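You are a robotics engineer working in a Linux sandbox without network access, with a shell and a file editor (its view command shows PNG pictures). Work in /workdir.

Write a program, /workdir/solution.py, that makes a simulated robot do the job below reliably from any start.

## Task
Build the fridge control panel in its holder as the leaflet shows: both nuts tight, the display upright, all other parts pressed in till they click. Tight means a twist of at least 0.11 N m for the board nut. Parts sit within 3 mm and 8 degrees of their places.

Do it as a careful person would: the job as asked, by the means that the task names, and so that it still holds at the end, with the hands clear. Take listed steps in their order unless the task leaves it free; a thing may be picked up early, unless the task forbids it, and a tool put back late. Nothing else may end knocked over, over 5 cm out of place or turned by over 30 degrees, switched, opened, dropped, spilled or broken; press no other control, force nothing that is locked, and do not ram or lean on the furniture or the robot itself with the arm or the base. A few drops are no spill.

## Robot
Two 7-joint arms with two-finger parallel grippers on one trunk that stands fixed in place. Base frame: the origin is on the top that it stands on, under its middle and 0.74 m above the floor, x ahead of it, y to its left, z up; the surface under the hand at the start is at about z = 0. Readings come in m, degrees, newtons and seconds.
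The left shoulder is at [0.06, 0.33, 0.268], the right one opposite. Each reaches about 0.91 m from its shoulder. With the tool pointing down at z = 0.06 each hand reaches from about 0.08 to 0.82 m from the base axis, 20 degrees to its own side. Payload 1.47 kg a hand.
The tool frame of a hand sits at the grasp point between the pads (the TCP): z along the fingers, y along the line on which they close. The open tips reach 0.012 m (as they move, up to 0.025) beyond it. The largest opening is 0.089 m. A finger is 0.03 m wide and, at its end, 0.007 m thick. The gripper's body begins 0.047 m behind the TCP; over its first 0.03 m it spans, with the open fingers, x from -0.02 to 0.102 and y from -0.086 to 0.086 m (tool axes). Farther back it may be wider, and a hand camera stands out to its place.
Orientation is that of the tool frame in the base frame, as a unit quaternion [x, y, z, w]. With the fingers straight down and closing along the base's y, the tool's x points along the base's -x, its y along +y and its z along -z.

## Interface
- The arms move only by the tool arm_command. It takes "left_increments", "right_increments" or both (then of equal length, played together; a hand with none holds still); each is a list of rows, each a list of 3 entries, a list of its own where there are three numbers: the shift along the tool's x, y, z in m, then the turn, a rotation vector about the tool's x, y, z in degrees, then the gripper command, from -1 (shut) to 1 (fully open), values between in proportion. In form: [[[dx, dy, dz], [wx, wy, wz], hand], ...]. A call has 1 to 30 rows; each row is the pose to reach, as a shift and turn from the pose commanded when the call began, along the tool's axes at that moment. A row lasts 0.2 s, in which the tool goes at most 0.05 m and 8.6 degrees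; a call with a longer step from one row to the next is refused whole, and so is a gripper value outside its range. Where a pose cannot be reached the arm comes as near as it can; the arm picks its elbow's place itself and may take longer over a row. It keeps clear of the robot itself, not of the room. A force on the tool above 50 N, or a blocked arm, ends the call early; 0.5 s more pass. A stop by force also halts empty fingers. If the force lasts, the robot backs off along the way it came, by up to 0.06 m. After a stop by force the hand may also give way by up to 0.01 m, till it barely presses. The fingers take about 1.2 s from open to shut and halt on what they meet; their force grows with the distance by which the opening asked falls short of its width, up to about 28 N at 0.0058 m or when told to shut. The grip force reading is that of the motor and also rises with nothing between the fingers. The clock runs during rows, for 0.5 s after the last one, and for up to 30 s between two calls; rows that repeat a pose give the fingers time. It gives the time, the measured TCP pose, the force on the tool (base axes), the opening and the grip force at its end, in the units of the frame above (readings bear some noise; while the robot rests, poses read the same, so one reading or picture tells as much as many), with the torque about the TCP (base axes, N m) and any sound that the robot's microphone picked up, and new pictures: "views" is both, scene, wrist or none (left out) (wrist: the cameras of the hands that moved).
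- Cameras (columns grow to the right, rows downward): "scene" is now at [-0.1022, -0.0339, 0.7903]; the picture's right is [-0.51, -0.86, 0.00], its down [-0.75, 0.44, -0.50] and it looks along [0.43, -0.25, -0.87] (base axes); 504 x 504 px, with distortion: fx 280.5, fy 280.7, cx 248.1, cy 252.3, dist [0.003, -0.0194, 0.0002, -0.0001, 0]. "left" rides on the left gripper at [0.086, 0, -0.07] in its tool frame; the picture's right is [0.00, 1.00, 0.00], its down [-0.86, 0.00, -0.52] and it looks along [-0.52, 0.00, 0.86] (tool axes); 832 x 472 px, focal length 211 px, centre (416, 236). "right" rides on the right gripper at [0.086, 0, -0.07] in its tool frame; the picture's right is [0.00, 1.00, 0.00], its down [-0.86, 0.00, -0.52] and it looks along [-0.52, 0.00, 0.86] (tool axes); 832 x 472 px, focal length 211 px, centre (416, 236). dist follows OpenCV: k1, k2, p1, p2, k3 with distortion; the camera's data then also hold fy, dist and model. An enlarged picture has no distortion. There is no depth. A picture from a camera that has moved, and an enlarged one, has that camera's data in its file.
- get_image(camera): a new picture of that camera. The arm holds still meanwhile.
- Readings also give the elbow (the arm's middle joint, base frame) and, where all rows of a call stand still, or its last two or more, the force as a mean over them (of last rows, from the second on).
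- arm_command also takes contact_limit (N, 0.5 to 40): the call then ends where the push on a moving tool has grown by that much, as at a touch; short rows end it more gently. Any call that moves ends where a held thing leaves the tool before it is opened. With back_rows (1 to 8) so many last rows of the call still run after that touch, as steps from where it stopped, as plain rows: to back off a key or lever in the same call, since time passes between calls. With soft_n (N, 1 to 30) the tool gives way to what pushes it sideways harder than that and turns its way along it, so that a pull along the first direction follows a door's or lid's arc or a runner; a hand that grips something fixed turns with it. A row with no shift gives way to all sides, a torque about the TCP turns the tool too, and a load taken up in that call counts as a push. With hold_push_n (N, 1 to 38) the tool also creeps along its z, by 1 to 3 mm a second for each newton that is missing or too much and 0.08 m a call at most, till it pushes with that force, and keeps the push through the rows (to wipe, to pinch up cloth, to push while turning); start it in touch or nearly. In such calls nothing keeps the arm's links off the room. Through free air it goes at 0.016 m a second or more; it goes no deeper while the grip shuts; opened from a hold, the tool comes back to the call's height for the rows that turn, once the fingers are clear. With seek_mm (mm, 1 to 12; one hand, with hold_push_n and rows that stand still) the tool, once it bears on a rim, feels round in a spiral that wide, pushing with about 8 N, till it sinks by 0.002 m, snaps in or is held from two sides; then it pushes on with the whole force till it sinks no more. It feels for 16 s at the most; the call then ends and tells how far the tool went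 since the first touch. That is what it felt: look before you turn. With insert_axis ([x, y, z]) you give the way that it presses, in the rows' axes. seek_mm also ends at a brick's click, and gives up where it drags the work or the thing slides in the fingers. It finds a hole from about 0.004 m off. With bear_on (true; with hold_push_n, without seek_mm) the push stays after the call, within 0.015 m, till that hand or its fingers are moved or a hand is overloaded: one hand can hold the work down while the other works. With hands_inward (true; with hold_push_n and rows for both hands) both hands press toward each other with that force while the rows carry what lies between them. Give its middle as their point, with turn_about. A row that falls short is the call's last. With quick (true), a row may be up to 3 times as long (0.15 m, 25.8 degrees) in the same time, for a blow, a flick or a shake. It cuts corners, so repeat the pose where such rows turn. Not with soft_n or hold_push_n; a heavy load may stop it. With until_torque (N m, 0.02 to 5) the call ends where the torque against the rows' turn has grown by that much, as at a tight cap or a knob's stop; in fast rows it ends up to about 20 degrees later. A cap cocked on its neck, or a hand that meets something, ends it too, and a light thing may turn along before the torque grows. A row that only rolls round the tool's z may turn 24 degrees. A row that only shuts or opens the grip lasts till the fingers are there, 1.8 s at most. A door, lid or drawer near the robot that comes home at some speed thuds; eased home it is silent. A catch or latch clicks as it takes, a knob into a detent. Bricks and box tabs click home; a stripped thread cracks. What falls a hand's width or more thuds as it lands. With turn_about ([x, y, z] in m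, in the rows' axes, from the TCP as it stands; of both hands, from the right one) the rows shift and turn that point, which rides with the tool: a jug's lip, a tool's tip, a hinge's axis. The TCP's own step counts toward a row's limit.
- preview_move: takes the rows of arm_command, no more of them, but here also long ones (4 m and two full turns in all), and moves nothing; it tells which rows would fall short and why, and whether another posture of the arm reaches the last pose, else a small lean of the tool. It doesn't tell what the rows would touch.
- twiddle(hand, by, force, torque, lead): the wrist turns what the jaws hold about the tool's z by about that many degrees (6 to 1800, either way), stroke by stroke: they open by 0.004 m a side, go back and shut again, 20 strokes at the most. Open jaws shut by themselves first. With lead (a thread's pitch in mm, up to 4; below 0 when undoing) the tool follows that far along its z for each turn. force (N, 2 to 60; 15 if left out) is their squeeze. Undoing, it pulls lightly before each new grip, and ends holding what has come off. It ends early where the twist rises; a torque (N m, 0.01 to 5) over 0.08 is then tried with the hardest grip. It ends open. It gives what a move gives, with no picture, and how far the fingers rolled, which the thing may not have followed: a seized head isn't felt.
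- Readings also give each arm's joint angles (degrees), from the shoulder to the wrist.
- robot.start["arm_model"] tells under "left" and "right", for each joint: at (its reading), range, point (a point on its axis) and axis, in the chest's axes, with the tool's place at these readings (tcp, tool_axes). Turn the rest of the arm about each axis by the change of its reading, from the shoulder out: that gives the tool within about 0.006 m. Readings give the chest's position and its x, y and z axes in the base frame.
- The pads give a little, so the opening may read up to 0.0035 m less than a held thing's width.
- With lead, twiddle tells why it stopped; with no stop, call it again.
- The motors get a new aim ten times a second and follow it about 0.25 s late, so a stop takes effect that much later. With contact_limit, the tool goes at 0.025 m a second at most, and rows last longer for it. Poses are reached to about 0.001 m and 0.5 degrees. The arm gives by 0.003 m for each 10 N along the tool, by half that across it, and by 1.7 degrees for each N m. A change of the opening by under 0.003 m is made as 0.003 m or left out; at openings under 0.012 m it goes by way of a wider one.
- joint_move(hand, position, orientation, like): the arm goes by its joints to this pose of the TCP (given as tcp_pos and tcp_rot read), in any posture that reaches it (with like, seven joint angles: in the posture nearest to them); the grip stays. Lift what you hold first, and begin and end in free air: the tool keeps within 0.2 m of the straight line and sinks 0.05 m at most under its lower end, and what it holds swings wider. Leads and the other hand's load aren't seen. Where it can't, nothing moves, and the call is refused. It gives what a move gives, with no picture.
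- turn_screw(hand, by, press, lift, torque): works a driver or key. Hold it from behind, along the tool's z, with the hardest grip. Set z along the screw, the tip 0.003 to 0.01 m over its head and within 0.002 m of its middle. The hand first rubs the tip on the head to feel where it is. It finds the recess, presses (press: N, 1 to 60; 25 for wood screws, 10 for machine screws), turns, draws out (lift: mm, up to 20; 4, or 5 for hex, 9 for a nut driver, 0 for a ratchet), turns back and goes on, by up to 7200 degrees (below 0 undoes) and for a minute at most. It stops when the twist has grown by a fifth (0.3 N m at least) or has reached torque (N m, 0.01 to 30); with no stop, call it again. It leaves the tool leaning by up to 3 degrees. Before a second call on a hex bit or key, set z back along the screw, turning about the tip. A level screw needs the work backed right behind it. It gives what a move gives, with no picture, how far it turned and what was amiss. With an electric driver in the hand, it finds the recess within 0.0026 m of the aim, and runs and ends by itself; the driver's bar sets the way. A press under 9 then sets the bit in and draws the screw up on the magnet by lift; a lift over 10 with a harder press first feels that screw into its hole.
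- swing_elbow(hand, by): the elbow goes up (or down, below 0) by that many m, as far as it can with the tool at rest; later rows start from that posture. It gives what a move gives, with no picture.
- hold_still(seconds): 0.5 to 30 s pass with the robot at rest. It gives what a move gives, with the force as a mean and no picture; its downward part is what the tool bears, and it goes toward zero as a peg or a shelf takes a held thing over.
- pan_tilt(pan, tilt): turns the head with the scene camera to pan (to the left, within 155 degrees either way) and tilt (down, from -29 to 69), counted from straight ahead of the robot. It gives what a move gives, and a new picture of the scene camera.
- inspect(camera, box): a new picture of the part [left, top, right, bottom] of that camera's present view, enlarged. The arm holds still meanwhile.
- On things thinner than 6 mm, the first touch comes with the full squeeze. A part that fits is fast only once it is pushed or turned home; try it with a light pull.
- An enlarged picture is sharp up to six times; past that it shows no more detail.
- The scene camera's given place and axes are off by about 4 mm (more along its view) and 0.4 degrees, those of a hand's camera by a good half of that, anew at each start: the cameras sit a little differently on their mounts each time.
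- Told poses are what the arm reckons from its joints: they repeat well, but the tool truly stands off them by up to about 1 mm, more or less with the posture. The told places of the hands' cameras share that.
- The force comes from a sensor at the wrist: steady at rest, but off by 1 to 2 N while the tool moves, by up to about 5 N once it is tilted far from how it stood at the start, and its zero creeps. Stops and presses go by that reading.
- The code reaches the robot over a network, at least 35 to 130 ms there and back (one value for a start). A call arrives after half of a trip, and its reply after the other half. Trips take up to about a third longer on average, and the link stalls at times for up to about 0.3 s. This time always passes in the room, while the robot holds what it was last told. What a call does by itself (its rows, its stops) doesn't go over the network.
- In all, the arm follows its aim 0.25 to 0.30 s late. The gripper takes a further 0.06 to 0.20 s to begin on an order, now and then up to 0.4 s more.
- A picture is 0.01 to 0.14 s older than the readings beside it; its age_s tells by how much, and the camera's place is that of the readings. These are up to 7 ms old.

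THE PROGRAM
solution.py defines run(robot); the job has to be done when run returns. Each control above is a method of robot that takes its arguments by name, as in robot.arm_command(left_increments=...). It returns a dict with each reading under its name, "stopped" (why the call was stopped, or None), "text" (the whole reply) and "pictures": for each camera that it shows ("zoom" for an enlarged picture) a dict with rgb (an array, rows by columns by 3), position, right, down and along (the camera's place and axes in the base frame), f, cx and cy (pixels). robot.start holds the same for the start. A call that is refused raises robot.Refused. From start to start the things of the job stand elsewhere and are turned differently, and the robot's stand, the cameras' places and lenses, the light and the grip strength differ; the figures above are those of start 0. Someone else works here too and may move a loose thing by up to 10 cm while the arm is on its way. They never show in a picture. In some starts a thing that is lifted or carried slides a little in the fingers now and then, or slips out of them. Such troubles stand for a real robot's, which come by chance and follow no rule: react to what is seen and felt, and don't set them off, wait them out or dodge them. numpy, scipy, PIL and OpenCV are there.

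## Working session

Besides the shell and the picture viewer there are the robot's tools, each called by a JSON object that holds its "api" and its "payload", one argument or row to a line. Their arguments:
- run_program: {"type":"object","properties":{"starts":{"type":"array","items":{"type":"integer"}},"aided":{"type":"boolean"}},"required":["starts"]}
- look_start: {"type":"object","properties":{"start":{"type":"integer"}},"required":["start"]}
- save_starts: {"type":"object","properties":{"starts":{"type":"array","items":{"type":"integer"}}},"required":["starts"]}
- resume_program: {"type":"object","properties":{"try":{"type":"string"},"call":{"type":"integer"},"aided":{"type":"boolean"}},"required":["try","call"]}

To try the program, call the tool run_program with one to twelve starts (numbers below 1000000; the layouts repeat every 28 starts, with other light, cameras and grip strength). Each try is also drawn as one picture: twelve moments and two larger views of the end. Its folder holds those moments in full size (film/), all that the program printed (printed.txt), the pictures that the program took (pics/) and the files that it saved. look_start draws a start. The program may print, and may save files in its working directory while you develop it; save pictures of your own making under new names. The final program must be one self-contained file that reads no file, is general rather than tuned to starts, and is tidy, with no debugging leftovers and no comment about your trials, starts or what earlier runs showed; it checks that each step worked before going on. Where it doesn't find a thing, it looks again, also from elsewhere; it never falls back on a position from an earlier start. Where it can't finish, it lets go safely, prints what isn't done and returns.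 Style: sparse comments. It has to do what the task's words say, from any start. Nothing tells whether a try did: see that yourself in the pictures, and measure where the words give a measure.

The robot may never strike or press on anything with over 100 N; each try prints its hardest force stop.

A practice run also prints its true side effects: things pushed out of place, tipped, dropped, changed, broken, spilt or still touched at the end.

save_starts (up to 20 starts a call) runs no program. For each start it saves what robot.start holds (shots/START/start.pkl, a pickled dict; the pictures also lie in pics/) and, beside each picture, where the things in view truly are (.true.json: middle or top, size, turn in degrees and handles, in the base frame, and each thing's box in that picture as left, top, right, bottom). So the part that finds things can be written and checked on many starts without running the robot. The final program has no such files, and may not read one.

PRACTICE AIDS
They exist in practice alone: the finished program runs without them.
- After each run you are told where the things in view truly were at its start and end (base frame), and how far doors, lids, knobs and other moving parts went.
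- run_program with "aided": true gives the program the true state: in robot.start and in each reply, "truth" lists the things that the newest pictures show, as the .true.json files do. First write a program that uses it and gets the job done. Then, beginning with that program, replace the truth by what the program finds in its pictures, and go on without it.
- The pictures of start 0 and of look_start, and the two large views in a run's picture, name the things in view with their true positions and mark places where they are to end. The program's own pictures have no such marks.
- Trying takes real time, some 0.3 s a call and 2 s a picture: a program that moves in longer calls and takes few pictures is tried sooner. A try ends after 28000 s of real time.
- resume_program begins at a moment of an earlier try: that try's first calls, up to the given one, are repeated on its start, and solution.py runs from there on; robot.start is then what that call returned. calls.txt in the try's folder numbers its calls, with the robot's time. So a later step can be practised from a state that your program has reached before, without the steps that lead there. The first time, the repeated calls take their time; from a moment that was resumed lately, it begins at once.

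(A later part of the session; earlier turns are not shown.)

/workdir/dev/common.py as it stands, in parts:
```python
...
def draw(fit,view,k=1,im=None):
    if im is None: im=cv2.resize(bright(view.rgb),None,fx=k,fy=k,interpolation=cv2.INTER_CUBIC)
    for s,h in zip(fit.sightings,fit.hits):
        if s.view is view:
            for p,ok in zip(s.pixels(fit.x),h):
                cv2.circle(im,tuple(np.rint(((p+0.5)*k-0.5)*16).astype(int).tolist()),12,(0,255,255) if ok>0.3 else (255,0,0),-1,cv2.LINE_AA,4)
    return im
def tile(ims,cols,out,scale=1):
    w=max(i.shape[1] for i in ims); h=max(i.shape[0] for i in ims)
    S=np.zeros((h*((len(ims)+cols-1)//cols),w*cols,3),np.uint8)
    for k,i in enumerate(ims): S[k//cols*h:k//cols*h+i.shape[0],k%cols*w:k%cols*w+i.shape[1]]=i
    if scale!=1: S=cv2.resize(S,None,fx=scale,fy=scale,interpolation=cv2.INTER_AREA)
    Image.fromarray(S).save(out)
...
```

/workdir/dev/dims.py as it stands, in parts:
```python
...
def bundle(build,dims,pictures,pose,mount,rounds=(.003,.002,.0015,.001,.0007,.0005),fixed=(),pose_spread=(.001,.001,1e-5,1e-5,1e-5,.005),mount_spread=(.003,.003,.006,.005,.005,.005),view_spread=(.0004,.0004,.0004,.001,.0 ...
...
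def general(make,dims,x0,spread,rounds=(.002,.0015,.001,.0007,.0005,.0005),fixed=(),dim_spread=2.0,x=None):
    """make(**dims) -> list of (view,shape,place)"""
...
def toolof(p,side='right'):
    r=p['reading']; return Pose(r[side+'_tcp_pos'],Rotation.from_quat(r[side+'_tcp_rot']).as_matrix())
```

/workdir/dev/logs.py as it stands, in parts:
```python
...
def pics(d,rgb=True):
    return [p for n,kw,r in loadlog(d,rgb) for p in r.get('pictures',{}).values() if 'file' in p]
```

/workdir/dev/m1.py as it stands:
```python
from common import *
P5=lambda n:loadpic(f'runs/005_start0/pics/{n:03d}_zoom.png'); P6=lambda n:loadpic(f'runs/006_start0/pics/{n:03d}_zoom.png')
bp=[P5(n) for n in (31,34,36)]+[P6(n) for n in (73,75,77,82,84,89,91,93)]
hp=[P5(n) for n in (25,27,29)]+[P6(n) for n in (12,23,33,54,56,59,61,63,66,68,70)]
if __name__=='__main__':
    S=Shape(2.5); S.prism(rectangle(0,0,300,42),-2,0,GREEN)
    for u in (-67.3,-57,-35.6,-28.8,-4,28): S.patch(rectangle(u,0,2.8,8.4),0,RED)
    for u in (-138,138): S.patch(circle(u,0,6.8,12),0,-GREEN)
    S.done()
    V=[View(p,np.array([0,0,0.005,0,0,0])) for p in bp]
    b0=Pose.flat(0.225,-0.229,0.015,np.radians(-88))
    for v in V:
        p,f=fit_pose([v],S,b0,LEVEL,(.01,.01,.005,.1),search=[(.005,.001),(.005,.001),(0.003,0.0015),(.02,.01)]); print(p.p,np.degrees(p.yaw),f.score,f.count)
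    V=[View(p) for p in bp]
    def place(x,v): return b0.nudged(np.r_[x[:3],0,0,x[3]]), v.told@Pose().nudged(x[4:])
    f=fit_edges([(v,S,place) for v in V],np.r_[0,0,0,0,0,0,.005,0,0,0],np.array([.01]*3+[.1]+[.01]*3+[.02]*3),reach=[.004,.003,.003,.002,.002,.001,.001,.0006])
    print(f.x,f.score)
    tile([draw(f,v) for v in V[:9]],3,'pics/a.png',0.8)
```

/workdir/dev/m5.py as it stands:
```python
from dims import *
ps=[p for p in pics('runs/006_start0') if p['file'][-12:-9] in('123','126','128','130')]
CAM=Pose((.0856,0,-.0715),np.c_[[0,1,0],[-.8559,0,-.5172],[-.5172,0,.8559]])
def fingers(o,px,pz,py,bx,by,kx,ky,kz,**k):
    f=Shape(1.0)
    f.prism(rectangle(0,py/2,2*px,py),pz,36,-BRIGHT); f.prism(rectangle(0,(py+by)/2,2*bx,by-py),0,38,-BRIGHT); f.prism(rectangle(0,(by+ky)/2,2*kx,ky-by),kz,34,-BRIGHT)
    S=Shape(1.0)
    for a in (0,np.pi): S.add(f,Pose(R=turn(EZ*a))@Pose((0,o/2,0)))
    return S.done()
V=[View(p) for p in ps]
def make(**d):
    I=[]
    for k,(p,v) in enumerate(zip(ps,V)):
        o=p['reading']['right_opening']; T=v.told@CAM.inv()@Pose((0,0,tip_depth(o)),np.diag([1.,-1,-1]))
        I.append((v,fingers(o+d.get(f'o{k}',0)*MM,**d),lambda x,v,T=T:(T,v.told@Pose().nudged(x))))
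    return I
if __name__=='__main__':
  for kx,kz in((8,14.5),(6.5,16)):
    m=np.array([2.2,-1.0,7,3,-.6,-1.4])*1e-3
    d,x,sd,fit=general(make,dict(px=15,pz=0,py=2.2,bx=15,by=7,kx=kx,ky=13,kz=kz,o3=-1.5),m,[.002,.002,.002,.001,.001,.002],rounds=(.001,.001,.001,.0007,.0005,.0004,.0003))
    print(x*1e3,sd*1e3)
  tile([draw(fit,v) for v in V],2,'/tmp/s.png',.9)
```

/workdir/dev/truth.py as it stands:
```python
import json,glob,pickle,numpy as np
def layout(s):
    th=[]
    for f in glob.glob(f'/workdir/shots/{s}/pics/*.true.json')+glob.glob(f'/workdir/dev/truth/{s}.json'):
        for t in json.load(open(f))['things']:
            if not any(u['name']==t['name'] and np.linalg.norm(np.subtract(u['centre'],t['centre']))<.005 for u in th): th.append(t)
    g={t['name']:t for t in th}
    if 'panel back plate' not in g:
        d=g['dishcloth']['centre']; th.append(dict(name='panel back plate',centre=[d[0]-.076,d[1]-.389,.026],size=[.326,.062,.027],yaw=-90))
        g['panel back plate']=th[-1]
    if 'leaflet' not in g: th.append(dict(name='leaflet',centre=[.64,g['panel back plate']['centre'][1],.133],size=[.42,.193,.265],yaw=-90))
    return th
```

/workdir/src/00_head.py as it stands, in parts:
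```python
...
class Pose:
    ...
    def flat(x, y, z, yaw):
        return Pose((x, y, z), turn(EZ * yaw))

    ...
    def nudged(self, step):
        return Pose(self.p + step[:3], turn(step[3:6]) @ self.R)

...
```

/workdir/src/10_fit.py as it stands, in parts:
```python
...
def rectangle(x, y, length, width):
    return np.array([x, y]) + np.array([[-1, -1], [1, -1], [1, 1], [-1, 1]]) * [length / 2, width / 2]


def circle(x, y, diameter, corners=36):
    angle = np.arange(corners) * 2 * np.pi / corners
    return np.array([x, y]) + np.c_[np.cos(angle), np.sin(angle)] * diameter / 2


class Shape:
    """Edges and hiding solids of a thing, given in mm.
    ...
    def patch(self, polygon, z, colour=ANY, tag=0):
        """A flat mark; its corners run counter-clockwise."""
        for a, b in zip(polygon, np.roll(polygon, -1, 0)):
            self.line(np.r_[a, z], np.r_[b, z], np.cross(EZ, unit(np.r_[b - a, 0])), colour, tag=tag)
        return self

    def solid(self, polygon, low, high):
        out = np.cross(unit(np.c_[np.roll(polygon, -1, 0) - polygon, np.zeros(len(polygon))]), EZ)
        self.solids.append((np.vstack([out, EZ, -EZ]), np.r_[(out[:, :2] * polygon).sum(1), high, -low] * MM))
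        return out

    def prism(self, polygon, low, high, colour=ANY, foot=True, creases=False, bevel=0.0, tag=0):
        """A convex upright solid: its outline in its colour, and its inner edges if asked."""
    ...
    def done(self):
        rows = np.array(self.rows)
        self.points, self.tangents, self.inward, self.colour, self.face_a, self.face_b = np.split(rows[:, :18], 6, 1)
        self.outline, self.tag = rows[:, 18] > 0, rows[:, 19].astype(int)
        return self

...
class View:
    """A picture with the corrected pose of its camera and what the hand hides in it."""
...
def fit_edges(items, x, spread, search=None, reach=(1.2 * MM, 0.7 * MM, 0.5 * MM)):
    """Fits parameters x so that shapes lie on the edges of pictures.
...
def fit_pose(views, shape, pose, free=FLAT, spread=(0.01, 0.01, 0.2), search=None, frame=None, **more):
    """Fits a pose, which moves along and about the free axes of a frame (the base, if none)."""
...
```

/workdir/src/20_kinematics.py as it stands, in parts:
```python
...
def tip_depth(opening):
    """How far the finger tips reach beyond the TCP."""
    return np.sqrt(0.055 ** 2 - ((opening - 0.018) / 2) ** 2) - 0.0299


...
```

```bash
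cd /workdir
python - <<'E'
import sys; sys.path.insert(0,'dev')
from dims import *
for s in (6,3,22):
    ps=pics(f'runs/017_start{s}',False)
    for k,p in enumerate(ps):
        T=toolof(p); print(s,k,p['file'][-12:],round(p['f']),T.p,round(np.degrees(T.yaw)),p['reading']['right_opening'])
E
python - <<'E'
import sys; sys.path.insert(0,'/workdir/dev')
from truth import *
for t in layout(6): print(t['name'],t['centre'],t['size'],t.get('yaw'))
E
```

```text
6 0 00_scene.png 259 [ 0.2902 -0.3606  0.3402] -180 0.0887
6 1 00_right.png 211 [ 0.2902 -0.3606  0.3402] -180 0.0887
6 2 000_left.png 211 [ 0.2902 -0.3606  0.3402] -180 0.0887
6 3 004_zoom.png 630 [ 0.2902 -0.3608  0.3403] -180 0.0887
6 4 007_zoom.png 630 [ 0.2902 -0.3608  0.3403] -180 0.05
6 5 009_zoom.png 630 [ 0.2902 -0.3608  0.3403] -180 0.02
6 6 016_zoom.png 422 [ 0.3143 -0.0446  0.1094] -87 0.0884
6 7 019_zoom.png 422 [ 0.3151 -0.0449  0.1095] 3 0.0884
6 8 021_zoom.png 422 [ 0.3148 -0.0453  0.1095] 93 0.0884
6 9 024_zoom.png 422 [ 0.3156 -0.0451  0.1095] -177 0.0884
6 10 028_zoom.png 422 [ 0.3149 -0.2854  0.1099] 120 0.0884
6 11 031_zoom.png 422 [ 0.3152 -0.285   0.1102] 30 0.0884
6 12 033_zoom.png 422 [ 0.3147 -0.2848  0.1098] -60 0.0884
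6 13 036_zoom.png 422 [ 0.3152 -0.2852  0.1097] -150 0.0884
6 14 043_zoom.png 317 [ 0.3153 -0.2249  0.0507] 0 0.0
6 15 054_zoom.png 316 [ 0.3154 -0.1042  0.0509] 0 0.0
6 16 058_zoom.png 630 [ 0.3147 -0.1039  0.1012] 0 0.0887
6 17 060_zoom.png 630 [ 0.3147 -0.1038  0.1012] 0 0.05
6 18 063_zoom.png 630 [ 0.3147 -0.1038  0.1011] 0 0.02
6 19 069_zoom.png 1048 [0.3006 0.1183 0.0796] -73 0.0887
6 20 071_zoom.png 1057 [0.301  0.1182 0.0797] 17 0.0887
6 21 074_zoom.png 1051 [0.3014 0.1181 0.0795] 107 0.0887
6 22 076_zoom.png 1048 [0.301  0.1184 0.0799] -163 0.0887
6 23 079_zoom.png 1051 [ 0.2167 -0.0007  0.08  ] -160 0.0887
6 24 082_zoom.png 1048 [ 0.2173 -0.0005  0.0797] 110 0.0887
6 25 084_zoom.png 1048 [0.2165 0.     0.0794] 20 0.0887
6 26 087_zoom.png 1057 [ 0.2172 -0.0001  0.0802] -71 0.0887
6 27 089_zoom.png 1057 [ 0.3827 -0.1221  0.0797] -102 0.0887
6 28 091_zoom.png 1048 [ 0.3821 -0.121   0.0795] -12 0.0887
6 29 094_zoom.png 1048 [ 0.3823 -0.1209  0.0794] 78 0.0887
6 30 096_zoom.png 1048 [ 0.3823 -0.1209  0.0799] 168 0.0887
6 31 098_zoom.png 1057 [0.3443 0.0724 0.0811] -170 0.0887
6 32 101_zoom.png 1051 [0.3429 0.0724 0.0804] 100 0.0887
6 33 103_zoom.png 1048 [0.343  0.0729 0.0799] 10 0.0887
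6 34 105_zoom.png 1048 [0.3434 0.0731 0.0801] -80 0.0887
6 35 108_zoom.png 1057 [ 0.399  -0.004   0.0798] -91 0.0887
6 36 110_zoom.png 1051 [ 0.3988 -0.0036  0.0802] -1 0.0887
6 37 112_zoom.png 1051 [ 0.3989 -0.0039  0.0799] 89 0.0887
6 38 115_zoom.png 1057 [ 0.3994 -0.0038  0.0802] 179 0.0887
6 39 122_zoom.png 422 [ 0.4699 -0.2849  0.1402] -61 0.0887
6 40 124_zoom.png 422 [ 0.4702 -0.2849  0.1402] -150 0.0887
6 41 126_zoom.png 422 [ 0.4701 -0.2846  0.1399] 119 0.0887
6 42 129_zoom.png 422 [ 0.4702 -0.2851  0.1401] 30 0.0887
3 0 00_scene.png 251 [ 0.3909 -0.4291  0.3573] -180 0.0887
3 1 00_right.png 211 [ 0.3909 -0.4291  0.3573] -180 0.0887
3 2 000_left.png 211 [ 0.3909 -0.4291  0.3573] -180 0.0887
3 3 004_zoom.png 630 [ 0.3909 -0.4291  0.3573] -180 0.0887
3 4 007_zoom.png 630 [ 0.3909 -0.4291  0.3573] -180 0.05
3 5 009_zoom.png 630 [ 0.391  -0.4291  0.3572] -180 0.02
3 6 016_zoom.png 422 [ 0.3146 -0.0448  0.1094] -87 0.0887
3 7 019_zoom.png 422 [ 0.3148 -0.0448  0.1098] 3 0.0887
3 8 021_zoom.png 422 [ 0.3149 -0.0449  0.1101] 93 0.0887
3 9 024_zoom.png 422 [ 0.315  -0.0451  0.1097] -177 0.0887
3 10 028_zoom.png 422 [ 0.3143 -0.2855  0.1098] 120 0.0887
3 11 031_zoom.png 422 [ 0.3152 -0.2851  0.11  ] 30 0.0887
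3 12 033_zoom.png 422 [ 0.315  -0.2852  0.1099] -60 0.0887
3 13 036_zoom.png 422 [ 0.315  -0.2847  0.1099] -150 0.0887
3 14 043_zoom.png 316 [ 0.3152 -0.2249  0.0502] 0 0.0
3 15 054_zoom.png 316 [ 0.3145 -0.1048  0.0502] 0 0.0
3 16 058_zoom.png 630 [ 0.3145 -0.1051  0.1004] 0 0.0887
3 17 060_zoom.png 630 [ 0.3145 -0.1051  0.1004] 0 0.05
3 18 063_zoom.png 630 [ 0.3145 -0.1051  0.1004] 0 0.02
3 19 69_right.png 211 [ 0.3599 -0.1648  0.1998] -180 0.0
3 20 73_right.png 211 [ 0.3597 -0.0146  0.2502] 180 0.0
22 0 00_scene.png 551 [ 0.3423 -0.4104  0.3457] 180 0.0888
22 1 00_right.png 211 [ 0.3423 -0.4104  0.3457] 180 0.0888
22 2 000_left.png 211 [ 0.3423 -0.4104  0.3457] 180 0.0888
22 3 006_zoom.png 630 [ 0.3423 -0.4106  0.3457] 180 0.0888
22 4 008_zoom.png 630 [ 0.3423 -0.4106  0.3456] 180 0.05
22 5 010_zoom.png 630 [ 0.3423 -0.4106  0.3456] 180 0.02
22 6 018_zoom.png 422 [ 0.3147 -0.045   0.1098] -87 0.0884
22 7 020_zoom.png 422 [ 0.3143 -0.045   0.1095] 3 0.0884
22 8 023_zoom.png 422 [ 0.3147 -0.0447  0.1096] 93 0.0884
22 9 025_zoom.png 422 [ 0.315  -0.0447  0.1097] -177 0.0884
22 10 030_zoom.png 422 [ 0.3141 -0.2853  0.1097] 120 0.0884
22 11 032_zoom.png 422 [ 0.3151 -0.285   0.1098] 30 0.0884
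22 12 035_zoom.png 422 [ 0.3149 -0.2852  0.1096] -60 0.0884
22 13 037_zoom.png 422 [ 0.3149 -0.2854  0.1103] -150 0.0884
22 14 048_zoom.png 316 [ 0.3149 -0.2253  0.0506] 0 0.0
22 15 058_zoom.png 316 [ 0.3148 -0.1046  0.0506] 0 0.0
22 16 062_zoom.png 630 [ 0.3149 -0.1048  0.1007] 0 0.0888
22 17 064_zoom.png 630 [ 0.3149 -0.1048  0.1007] 0 0.05
22 18 066_zoom.png 630 [ 0.3148 -0.1048  0.1007] 0 0.02
22 19 73_right.png 211 [ 0.3598 -0.1651  0.2002] -180 0.0
22 20 77_right.png 211 [ 0.3603 -0.0148  0.2501] -180 0.0
circuit board [0.206, -0.202, 0.025] [0.3, 0.042, 0.026] -93.0
board nut [0.343, 0.073, 0.006] [0.02, 0.019, 0.011] -178.0
board nut [0.397, -0.254, 0.006] [0.02, 0.019, 0.011] 67.0
fuse [0.399, -0.004, 0.015] [0.032, 0.006, 0.006] -97.0
relay [0.301, 0.118, 0.009] [0.02, 0.02, 0.018] -88.0
buzzer [0.413, -0.438, 0.009] [0.016, 0.016, 0.017] -105.0
number display [0.217, 0.0, 0.009] [0.048, 0.024, 0.018] -179.0
panel cover [0.48, -0.165, 0.017] [0.32, 0.056, 0.034] -90.0
orange key cap [0.279, -0.449, 0.008] [0.015, 0.015, 0.016] -87.0
blue key cap [0.127, -0.041, 0.008] [0.015, 0.015, 0.016] -81.0
green key cap [0.382, -0.121, 0.008] [0.015, 0.015, 0.016] 115.0
fuse rest [0.399, -0.004, 0.007] [0.05, 0.03, 0.015] -97.0
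panel back plate [0.315, -0.165, 0.026] [0.326, 0.062, 0.027] -90.0
board rest [0.206, -0.202, 0.006] [0.214, 0.05, 0.012] -93.0
leaflet [0.646, -0.198, 0.133] [0.42, 0.193, 0.265] -85.0Traceback (most recent call last):
  File "<stdin>", line 3, in <module>
KeyError: 'size'
```

```bash
cd /workdir && cat > dev/m6.py <<'E'
from dims import *
from m3 import holder
from m5 import fingers
CAM=Pose((.0857,0,-.0714),np.c_[[0,1,0],[-.8559,0,-.5172],[-.5172,0,.8559]])
dh=dict(L=342,W=78,l=328.3,w=64.3,h=19.5,pz=18,ql=310.3,qw=46.7,qz=23.3,rl=249.3,rv=11.15,rw=5.55,rz=26,su=138,bd=18.3,bz=26,sd=5.15,sz=38.5,t0=-149.6,t1=-135.1,tv=-17.4,tw=4,tl=194,tb=22.6,tz=4,pl=326,pw=62)
df=dict(px=15.3,pz=0,py=1.95,bx=15.3,by=6.86,kx=7.15,ky=13.9,kz=13)
def fmount(ps,d=df,fixed=None):
    V=[View(p) for p in ps]
    def make(**d):
        I=[]
        for p,v in zip(ps,V):
            o=p['reading']['right_opening']; T=v.told@CAM.inv()@Pose((0,0,tip_depth(o)),np.diag([1.,-1,-1]))
            I.append((v,fingers(o,**d),lambda x,v,T=T:(T,v.told@Pose().nudged(x))))
        return I
    x=np.zeros(6)
    fit=fit_edges(make(**d),x,np.array([.003,.003,.006,.005,.005,.005]),search=[(.004,.001),(.004,.001),(.01,.002),(0,1),(0,1),(0,1)],reach=(.0012,.0008,.0005,.0004,.0003))
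    return fit,V
if __name__=='__main__':
  for s in (6,3,22):
    ps=pics(f'runs/017_start{s}')
    for sel in (ps[3:6],ps[16:19]):
        fit,V=fmount(sel); print(s,'finger mount',fit.x*1e3,round(fit.score,2))
    m=fit.x
    if s==6: tile([draw(fit,v) for v in V],2,'/tmp/s.png',.9)
    hp=ps[6:16]
    d,V,fits,m2=bundle(holder,dh,hp,Pose.flat(.315,-.165,0,-np.pi/2),m,rounds=(.002,.0015,.0015,.001,.001,.0007,.0005,.0005),fixed=('pl','pw','rz'))
E
python dev/m6.py
```

```text
6 finger mount [-1.6905 -1.8285  1.6121  3.0428 -2.5981 -1.2824] 0.65
6 finger mount [-1.7384 -2.0177  1.7422  1.2988 -2.5962 -2.3316] 0.59
L=341.99(0.08) W=77.91(0.04) l=328.60(0.08) w=64.67(0.04) h=19.45(0.03) pz=18.38(0.04) ql=310.62(0.12) qw=45.43(0.05) qz=25.88(0.03) rl=249.46(0.16) rv=11.15(0.01) rw=5.62(0.02) su=138.15(0.05) bd=17.91(0.07) bz=26.09(0.10) sd=5.21(0.09) sz=37.85(0.16) t0=-149.63(0.98) t1=-134.76(0.18) tv=-16.87(0.13) tw=3.40(0.26) tl=194.27(0.08) tb=22.98(0.12) tz=3.98(0.11)
pose [ 0.3703  0.3058 -0.      0.0004 -0.0001  0.9681] mount [-1.7538 -1.7617 -3.22   -0.6987 -3.2525 -0.4641] sd [0.1811 0.1753 0.1466 0.7391 0.7604 1.0388]
views [0.1383 0.6478 0.3498 0.6867 0.367  0.3447]
scores [0.82, 0.81, 0.81, 0.77, 0.77, 0.84, 0.69, 0.68, 0.71, 0.72]
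3 finger mount [-0.0206 -1.6042  3.9242  2.2015  1.4982  1.3395] 0.61
3 finger mount [ 0.2149 -1.744   4.0545  0.945  -0.8834  0.7949] 0.61
L=341.89(0.08) W=77.85(0.04) l=328.53(0.08) w=64.63(0.04) h=19.58(0.03) pz=18.45(0.04) ql=311.12(0.12) qw=45.46(0.05) qz=25.86(0.03) rl=249.46(0.17) rv=11.15(0.01) rw=5.59(0.02) su=138.17(0.05) bd=17.77(0.07) bz=26.01(0.10) sd=5.12(0.10) sz=38.05(0.17) t0=-149.70(0.95) t1=-134.83(0.18) tv=-16.90(0.13) tw=3.45(0.25) tl=194.13(0.08) tb=23.17(0.13) tz=4.18(0.11)
pose [ 0.122   0.5186 -0.      0.0001  0.0001  1.1429] mount [ 0.0172 -0.8691 -1.5532 -0.3202  0.7156  0.8417] sd [0.1796 0.1732 0.1462 0.7269 0.7559 1.0372]
views [0.1531 0.4748 0.2108 0.3938 0.5275 0.4047]
scores [0.84, 0.82, 0.81, 0.78, 0.78, 0.84, 0.7, 0.69, 0.72, 0.75]
22 finger mount [-0.6022 -0.286  -0.8088  1.4797 -3.4567 -4.8058] 0.66
22 finger mount [-0.482  -0.4082 -0.7352  0.4915 -4.8224 -5.4031] 0.6
L=341.86(0.08) W=77.83(0.04) l=328.45(0.09) w=64.54(0.04) h=19.75(0.04) pz=18.38(0.04) ql=311.88(0.12) qw=45.55(0.05) qz=25.85(0.03) rl=249.31(0.16) rv=11.16(0.01) rw=5.57(0.02) su=138.17(0.05) bd=17.83(0.07) bz=26.07(0.10) sd=5.09(0.09) sz=38.10(0.16) t0=-149.57(0.95) t1=-134.82(0.17) tv=-16.88(0.13) tw=3.47(0.26) tl=194.05(0.08) tb=23.63(0.13) tz=4.51(0.11)
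pose [ 0.2949 -0.0668 -0.      0.0001  0.      0.0562] mount [-0.6493  0.381  -6.2162  0.1983 -3.9356 -4.6587] sd [0.1822 0.1779 0.1474 0.7471 0.7628 1.0378]
views [0.136  0.603  0.125  0.3216 0.4829 0.3472]
scores [0.87, 0.84, 0.83, 0.8, 0.79, 0.87, 0.72, 0.7, 0.76, 0.77]
```

```bash
cd /workdir && cat > /tmp/a.py <<'E'
import sys; sys.path.insert(0,'/workdir/dev')
from m6 import *
ps=pics('runs/017_start22')
m=np.array([-0.6493,0.381,-6.2162,0.1983,-3.9356,-4.6587])*1e-3
ims=[]
for p in (ps[3],ps[4],ps[5],ps[14]):
    v=View(p,m); o=p['reading']['right_opening']; T=v.told@CAM.inv()@Pose((0,0,tip_depth(o)),np.diag([1.,-1,-1]))
    fit=fit_pose([v],fingers(o,**df),T,FLAT,(1e-7,)*3,reach=(.0005,))[1]
    ims.append(draw(fit,v)); print(toolof(p).p,(v.told@CAM.inv()).p,p['rgb'].shape,p['cx'],p['cy'],p['f'])
tile(ims,2,'/tmp/s.png',1)
E
python /tmp/a.py
```

```text
[ 0.3423 -0.4106  0.3457] [ 0.3422 -0.4103  0.3458] (472, 832, 3) 416.0 41.8 630.0
[ 0.3423 -0.4106  0.3456] [ 0.3421 -0.4103  0.3458] (472, 832, 3) 416.0 41.8 630.0
[ 0.3423 -0.4106  0.3456] [ 0.3422 -0.4103  0.3457] (472, 832, 3) 416.0 41.8 630.0
[ 0.3149 -0.2253  0.0506] [ 0.3146 -0.2254  0.0506] (472, 832, 3) 416.7 187.3 316.0
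```

View /tmp/s.png

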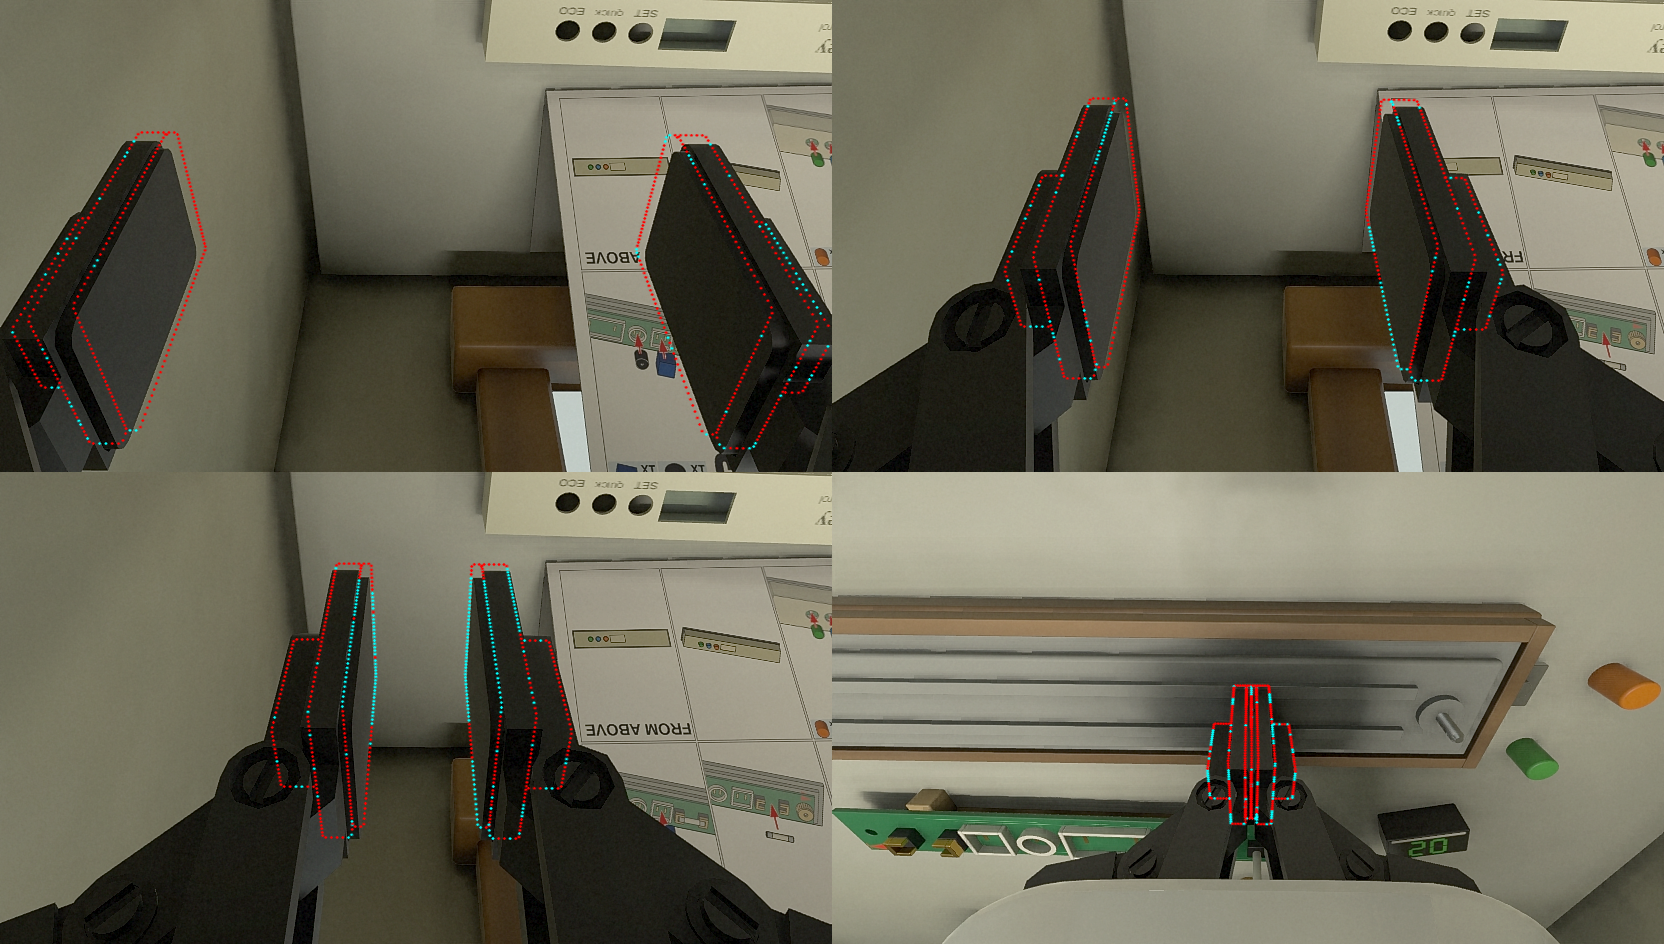

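```bash
cd /workdir && cat > /tmp/a.py <<'E'
import sys; sys.path.insert(0,'/workdir/dev')
from m6 import *
ps=pics('runs/017_start6')
mh=np.array([-1.7538,-1.7617,-3.22,-0.6987,-3.2525,-0.4641])*1e-3; mf=np.array([-1.7,-1.9,1.7,2,-2.6,-1.8])*1e-3
def relay(a,h,z0): return Shape(1.0).prism(rectangle(0,0,a,a),z0,h,BLUE,creases=True).done()
def disp(l,w,h,z0): return Shape(1.5).prism(rectangle(0,0,l,w),z0,h,-BRIGHT,creases=True).done()
ims=[]
for m in (mh,mf):
    d,V,fits,m2=bundle(relay,dict(a=20,h=18,z0=0),ps[19:23],Pose.flat(.301,.118,0,np.radians(-88)),m,mount_spread=[1e-6]*6,pose_spread=(.001,.001,1e-5,1e-5,1e-5,.02),dim_spread=5)
    ims+=[draw(f,v)[:,180:650] for f,v in zip(fits,V)][:2]
    d,V,fits,m2=bundle(disp,dict(l=48,w=24,h=18,z0=0),ps[23:27],Pose.flat(.217,0,0,np.radians(-179)),m,mount_spread=[1e-6]*6,pose_spread=(.001,.001,1e-5,1e-5,1e-5,.02),dim_spread=5)
    ims+=[draw(f,v)[:,180:650] for f,v in zip(fits,V)][:2]
tile(ims,4,'/tmp/s.png',1)
E
python /tmp/a.py
```

```text
a=19.95(0.06) h=17.96(0.39) z0=1.12(0.44)
pose [ 0.1354  0.3109  0.      0.     -0.      7.8536] mount [-1.7538 -1.7617 -3.22   -0.6987 -3.2525 -0.4641] sd [0.001 0.001 0.001 0.001 0.001 0.001]
views [0.1356 0.0611 0.0825 0.0628 0.1388 0.0193]
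scores [0.88, 0.95, 0.88, 0.83]
l=47.43(0.12) w=23.01(0.07) h=18.77(0.39) z0=0.43(0.44)
pose [0.4645 0.7736 0.     0.     0.     6.4472] mount [-1.7538 -1.7617 -3.22   -0.6987 -3.2525 -0.4641] sd [0.001 0.001 0.001 0.001 0.001 0.001]
views [0.1135 0.402  0.3064 0.2911 0.2105 0.1371]
scores [0.76, 0.94, 0.75, 0.96]
a=19.47(0.06) h=16.59(0.39) z0=0.10(0.44)
pose [ 0.1196  0.3091 -0.      0.     -0.      9.3381] mount [-1.7 -1.9  1.7  2.  -2.6 -1.8] sd [0.001 0.001 0.001 0.001 0.001 0.001]
views [0.0575 0.0421 0.0852 0.015  0.0866 0.0228]
scores [0.89, 0.95, 0.89, 0.82]
l=46.33(0.12) w=22.45(0.07) h=17.42(0.39) z0=-0.57(0.44)
pose [ 0.4193  0.7565 -0.      0.      0.      8.0161] mount [-1.7 -1.9  1.7  2.  -2.6 -1.8] sd [0.001 0.001 0.001 0.001 0.001 0.001]
views [0.0658 0.4774 0.3288 0.364  0.2291 0.1173]
scores [0.76, 0.94, 0.77, 0.96]
```

View /tmp/s.png

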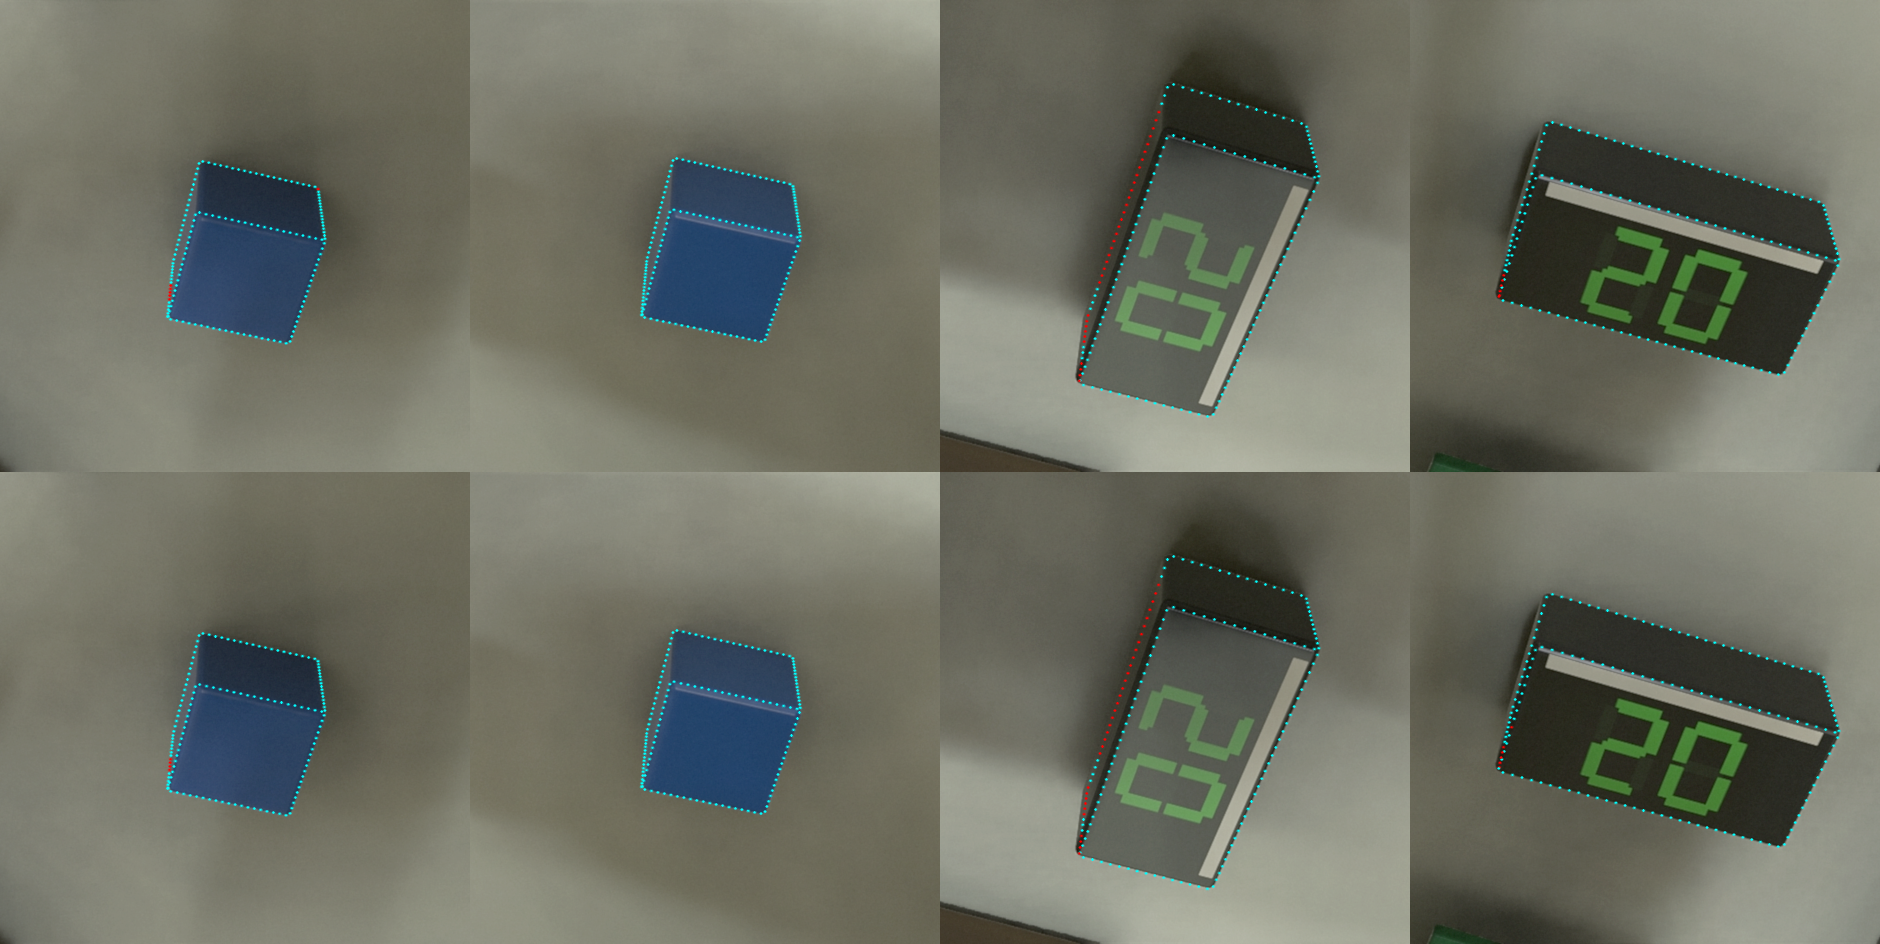

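```bash
cd /workdir && cat > dev/m7.py <<'E'
from m6 import *
M={6:[-1.7538,-1.7617,-3.22,-0.6987,-3.2525,-0.4641],3:[0.0172,-0.8691,-1.5532,-0.3202,0.7156,0.8417],22:[-0.6493,0.381,-6.2162,0.1983,-3.9356,-4.6587]}
M={k:np.array(v)*1e-3 for k,v in M.items()}
if __name__=='__main__':
  P=[];V=[]
  for s in M:
    ps=pics(f'runs/017_start{s}')
    for k in (3,4,5): P.append(ps[k]); V.append(View(ps[k],M[s]))
  def make(**d):
    I=[];S=[]
    for k in range(3):
        o=P[k]['reading']['right_opening']
        S.append(Shape(1.).add(fingers(o+d[f'o{k}']*MM,**d),Pose((d['dx']*MM,0,-d[f'z{k}']*MM))).done())
    for k,(p,v) in enumerate(zip(P,V)):
        T=v.told@CAM.inv()@Pose((0,0,tip_depth(P[k%3]['reading']['right_opening'])),np.diag([1.,-1,-1]))
        I.append((v,S[k%3],lambda x,v,T=T,j=k//3:(T,v.camera@Pose().nudged(x[6*j:6*j+6]))))
    return I
  d=dict(px=15.9,pz=1.2,py=2,bx=15.9,by=7.1,kx=7.4,ky=14.4,kz=13.5,o0=3.7,o1=2.1,o2=.8,z0=-1,z1=-1,z2=-1,dx=0)
  for fixed in (('dx',),()):
    d2,x,sd,fit=general(make,d,np.zeros(18),np.tile([.0001,.0001,.0001,.0005,.0005,.0005],3),rounds=(.0015,.001,.001,.001,.0007,.0005,.0004,.0003,.0003),fixed=fixed)
    print(x.reshape(3,6)*1e3)
  tile([draw(fit,v) for v in V[:4]],2,'/tmp/s.png',1)
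E
python dev/m7.py
```

```text
px=15.04(0.03) pz=-2.07(0.05) py=2.02(0.02) bx=16.22(0.04) by=6.88(0.02) kx=7.86(0.06) ky=14.07(0.03) kz=11.09(0.12) o0=1.79(0.06) o1=0.91(0.04) o2=0.48(0.03) z0=-4.15(0.08) z1=-3.80(0.08) z2=-3.37(0.10)
scores [0.69, 0.67, 0.7, 0.75, 0.74, 0.59, 0.69, 0.69, 0.67]
[[ 0.0944  0.1855 -0.3014 -0.6435 -0.1179 -0.8349]
 [ 0.0293 -0.1659  0.2428  0.7299 -0.3471 -0.2159]
 [ 0.0589 -0.005   0.091   0.1671  0.0555 -0.493 ]]
px=14.81(0.04) pz=-1.41(0.07) py=1.90(0.02) bx=15.72(0.07) by=6.80(0.02) kx=7.52(0.06) ky=13.86(0.04) kz=10.87(0.13) o0=-0.01(0.15) o1=-0.12(0.09) o2=0.00(0.04) z0=-5.13(0.10) z1=-5.10(0.12) z2=-5.10(0.13) dx=1.84(0.16)
scores [0.71, 0.67, 0.68, 0.76, 0.73, 0.58, 0.7, 0.7, 0.66]
[[ 0.1235  0.1916 -0.3057 -0.6222 -0.0806 -0.8431]
 [ 0.0311 -0.1764  0.1994  0.7044 -0.3429 -0.1593]
 [ 0.0735 -0.0267  0.1344  0.2902  0.0607 -0.4513]]
```

View /tmp/s.png

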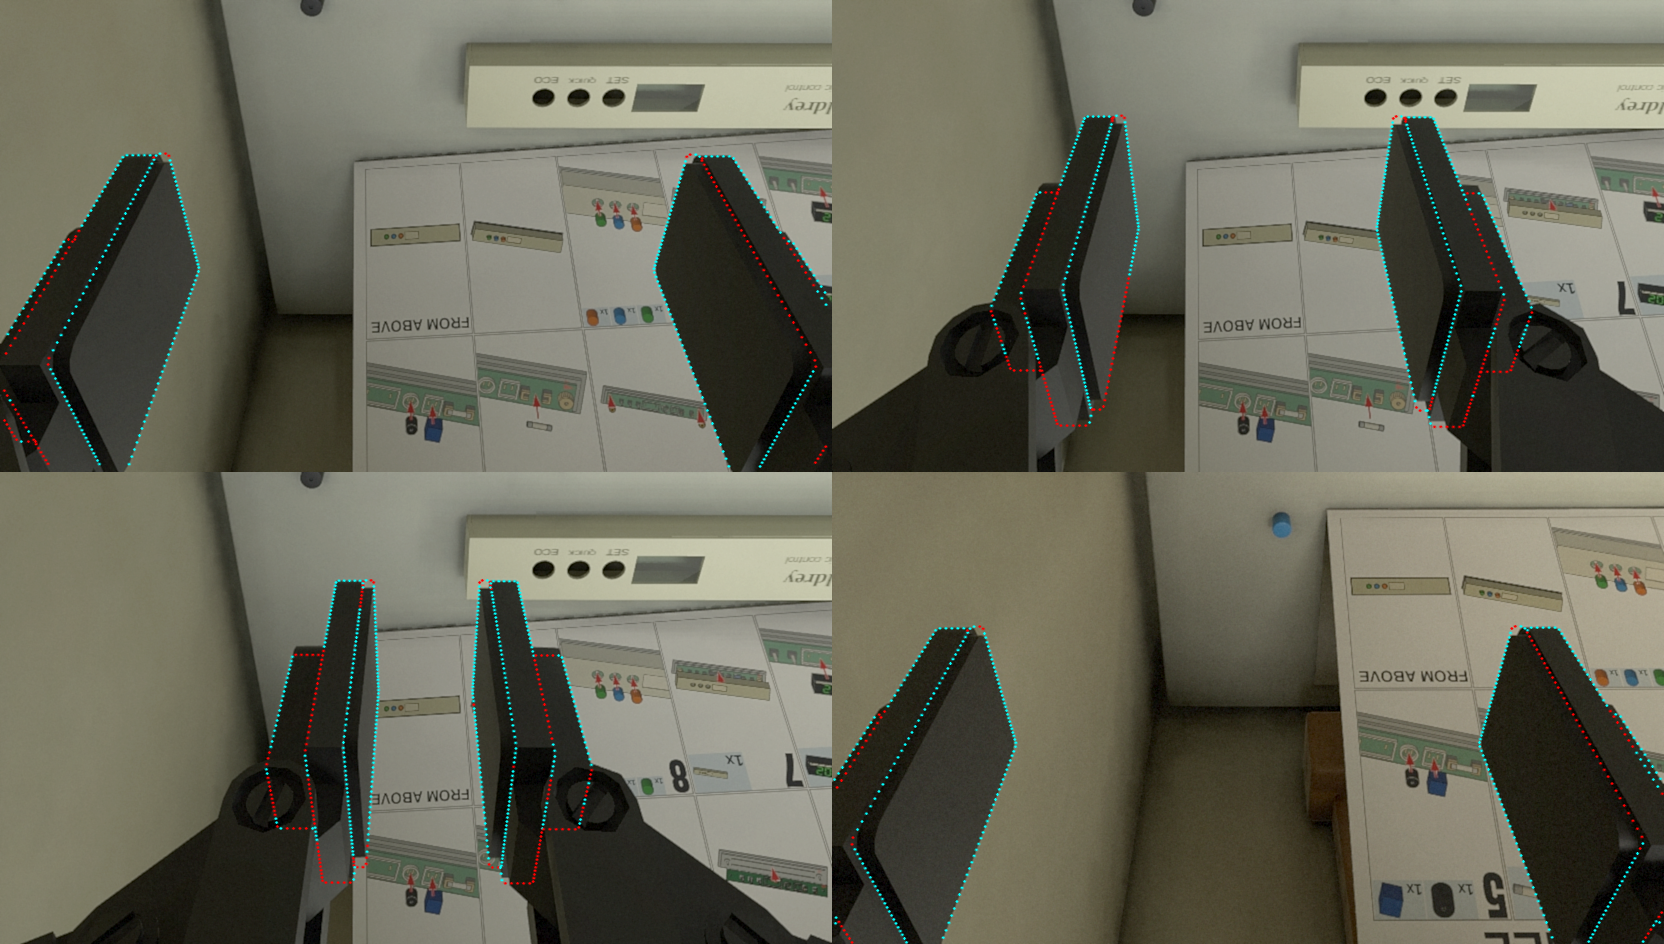

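```bash
cd /workdir && cat > /tmp/a.py <<'E'
import sys; sys.path.insert(0,'/workdir/dev')
from m7 import *
def simple(L,W,l,w,h,rl,rv,rw,rz,su,bd,bz):
    S=Shape(2.5)
    S.patch(rectangle(0,0,L,W),h,ANY); S.patch(rectangle(0,0,l,w),h,-BRIGHT)
    for s in (-1,1):
        S.solid(rectangle(s*(L+l)/4,0,(L-l)/2,W),0,h); S.solid(rectangle(0,s*(W+w)/4,L,(W-w)/2),0,h)
        S.patch(rectangle(0,s*rv,rl,rw),rz)
        S.patch(circle(s*su,0,bd,24),bz)
    return S.done()
d={k:dh[k] for k in 'L W l w h rl rv rw rz su bd bz'.split()}
for s in (6,22):
  ps=pics(f'runs/017_start{s}')
  for k in (1.0,0.98,1.02):
    hp=[{**p,'f':p['f']*k} for p in ps[6:16]]
    print('start',s,'k',k)
    d2,V,fits,m2=bundle(simple,d,hp,Pose.flat(.315,-.165,0,-np.pi/2),M[s],rounds=(.003,.002,.0015,.0015,.001,.001,.0007,.0005,.0005),view_spread=(.0002,)*3+(.0005,)*3,dim_spread=10)
    if k==1: tile([draw(fits[i],V[i]) for i in (0,1,4,8)],2,'/tmp/s.png',1)
E
python /tmp/a.py
```

```text
start 6 k 1.0
L=342.05(0.27) W=77.05(0.12) l=328.78(0.25) w=63.97(0.10) h=19.93(3.50) rl=250.41(0.25) rv=11.03(0.02) rw=5.62(0.02) rz=26.46(3.50) su=138.45(0.11) bd=17.92(0.09) bz=26.68(3.50)
pose [0.359  0.3406 0.     0.0005 0.0001 1.0514] mount [-1.7607 -1.3068 -1.8104  0.5496 -3.1671 -0.6405] sd [0.1176 1.8158 3.0054 0.6589 0.5319 0.5689]
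views [0.1027 0.0699 0.1668 0.2082 0.1069 0.2913]
scores [0.89, 0.91, 0.86, 0.82, 0.88, 0.93, 0.78, 0.71, 0.73, 0.75]
start 6 k 0.98
L=342.66(0.28) W=77.33(0.13) l=329.32(0.26) w=64.20(0.11) h=20.84(3.50) rl=250.70(0.26) rv=11.07(0.02) rw=5.63(0.02) rz=27.32(3.50) su=138.61(0.11) bd=18.07(0.10) bz=27.63(3.50)
pose [0.2559 0.3428 0.     0.0007 0.     1.0468] mount [-1.5818 -0.4404  0.0807  3.1142 -4.1859 -0.5877] sd [0.1186 1.8159 3.0079 0.6568 0.5414 0.5694]
views [0.1702 0.0873 0.2254 0.2834 0.1385 0.3433]
scores [0.89, 0.91, 0.86, 0.82, 0.85, 0.93, 0.78, 0.68, 0.73, 0.75]
start 6 k 1.02
L=340.91(0.28) W=76.38(0.13) l=327.86(0.26) w=63.42(0.11) h=18.74(3.50) rl=250.06(0.24) rv=10.93(0.02) rw=5.58(0.02) rz=25.32(3.50) su=138.19(0.11) bd=17.81(0.09) bz=25.62(3.50)
pose [ 0.4305  0.3415 -0.      0.0006  0.0002  1.0408] mount [-1.7595 -2.1224 -2.6412 -0.835  -3.0452 -0.7431] sd [0.1202 1.8158 3.0093 0.6889 0.5432 0.5697]
views [0.1707 0.0863 0.1794 0.2489 0.1009 0.3267]
scores [0.89, 0.91, 0.85, 0.82, 0.88, 0.93, 0.79, 0.69, 0.73, 0.74]
start 22 k 1.0
L=341.16(0.26) W=76.83(0.11) l=327.89(0.25) w=63.70(0.09) h=20.18(3.49) rl=249.83(0.24) rv=11.02(0.02) rw=5.54(0.02) rz=26.39(3.49) su=138.17(0.11) bd=17.90(0.08) bz=26.74(3.49)
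pose [ 0.3073 -0.0719  0.      0.0002  0.      0.036 ] mount [-0.5725  0.772  -4.3427  1.3474 -4.35   -4.8004] sd [0.1197 1.8068 2.9849 0.6626 0.5381 0.5687]
views [0.0867 0.0776 0.1118 0.1263 0.0856 0.139 ]
scores [0.91, 0.94, 0.89, 0.84, 0.9, 0.95, 0.81, 0.75, 0.73, 0.76]
start 22 k 0.98
L=342.17(0.28) W=77.42(0.14) l=328.80(0.26) w=64.18(0.11) h=21.26(3.49) rl=250.04(0.25) rv=11.11(0.02) rw=5.57(0.02) rz=27.43(3.49) su=138.38(0.11) bd=18.05(0.09) bz=27.84(3.49)
pose [ 0.2074 -0.0829  0.      0.0002 -0.     -0.0011] mount [-0.4866  1.7043 -3.2078  3.5855 -4.9242 -4.6511] sd [0.1213 1.8085 2.9847 0.6697 0.5502 0.5693]
views [0.1388 0.1486 0.2118 0.2855 0.1477 0.1687]
scores [0.91, 0.94, 0.89, 0.85, 0.89, 0.95, 0.8, 0.71, 0.73, 0.76]
start 22 k 1.02
L=340.38(0.28) W=76.42(0.14) l=327.27(0.26) w=63.35(0.11) h=18.79(3.49) rl=249.48(0.24) rv=10.96(0.02) rw=5.53(0.02) rz=25.05(3.49) su=137.96(0.11) bd=17.82(0.09) bz=25.48(3.49)
pose [ 0.3975 -0.0735 -0.      0.0001  0.0002  0.0295] mount [-0.6837 -0.2286 -5.5793 -0.4825 -3.7154 -4.8457] sd [0.123  1.8097 2.9871 0.6947 0.5509 0.57  ]
views [0.1883 0.0452 0.0998 0.1275 0.0836 0.2591]
scores [0.91, 0.94, 0.89, 0.85, 0.91, 0.95, 0.81, 0.73, 0.73, 0.76]
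```

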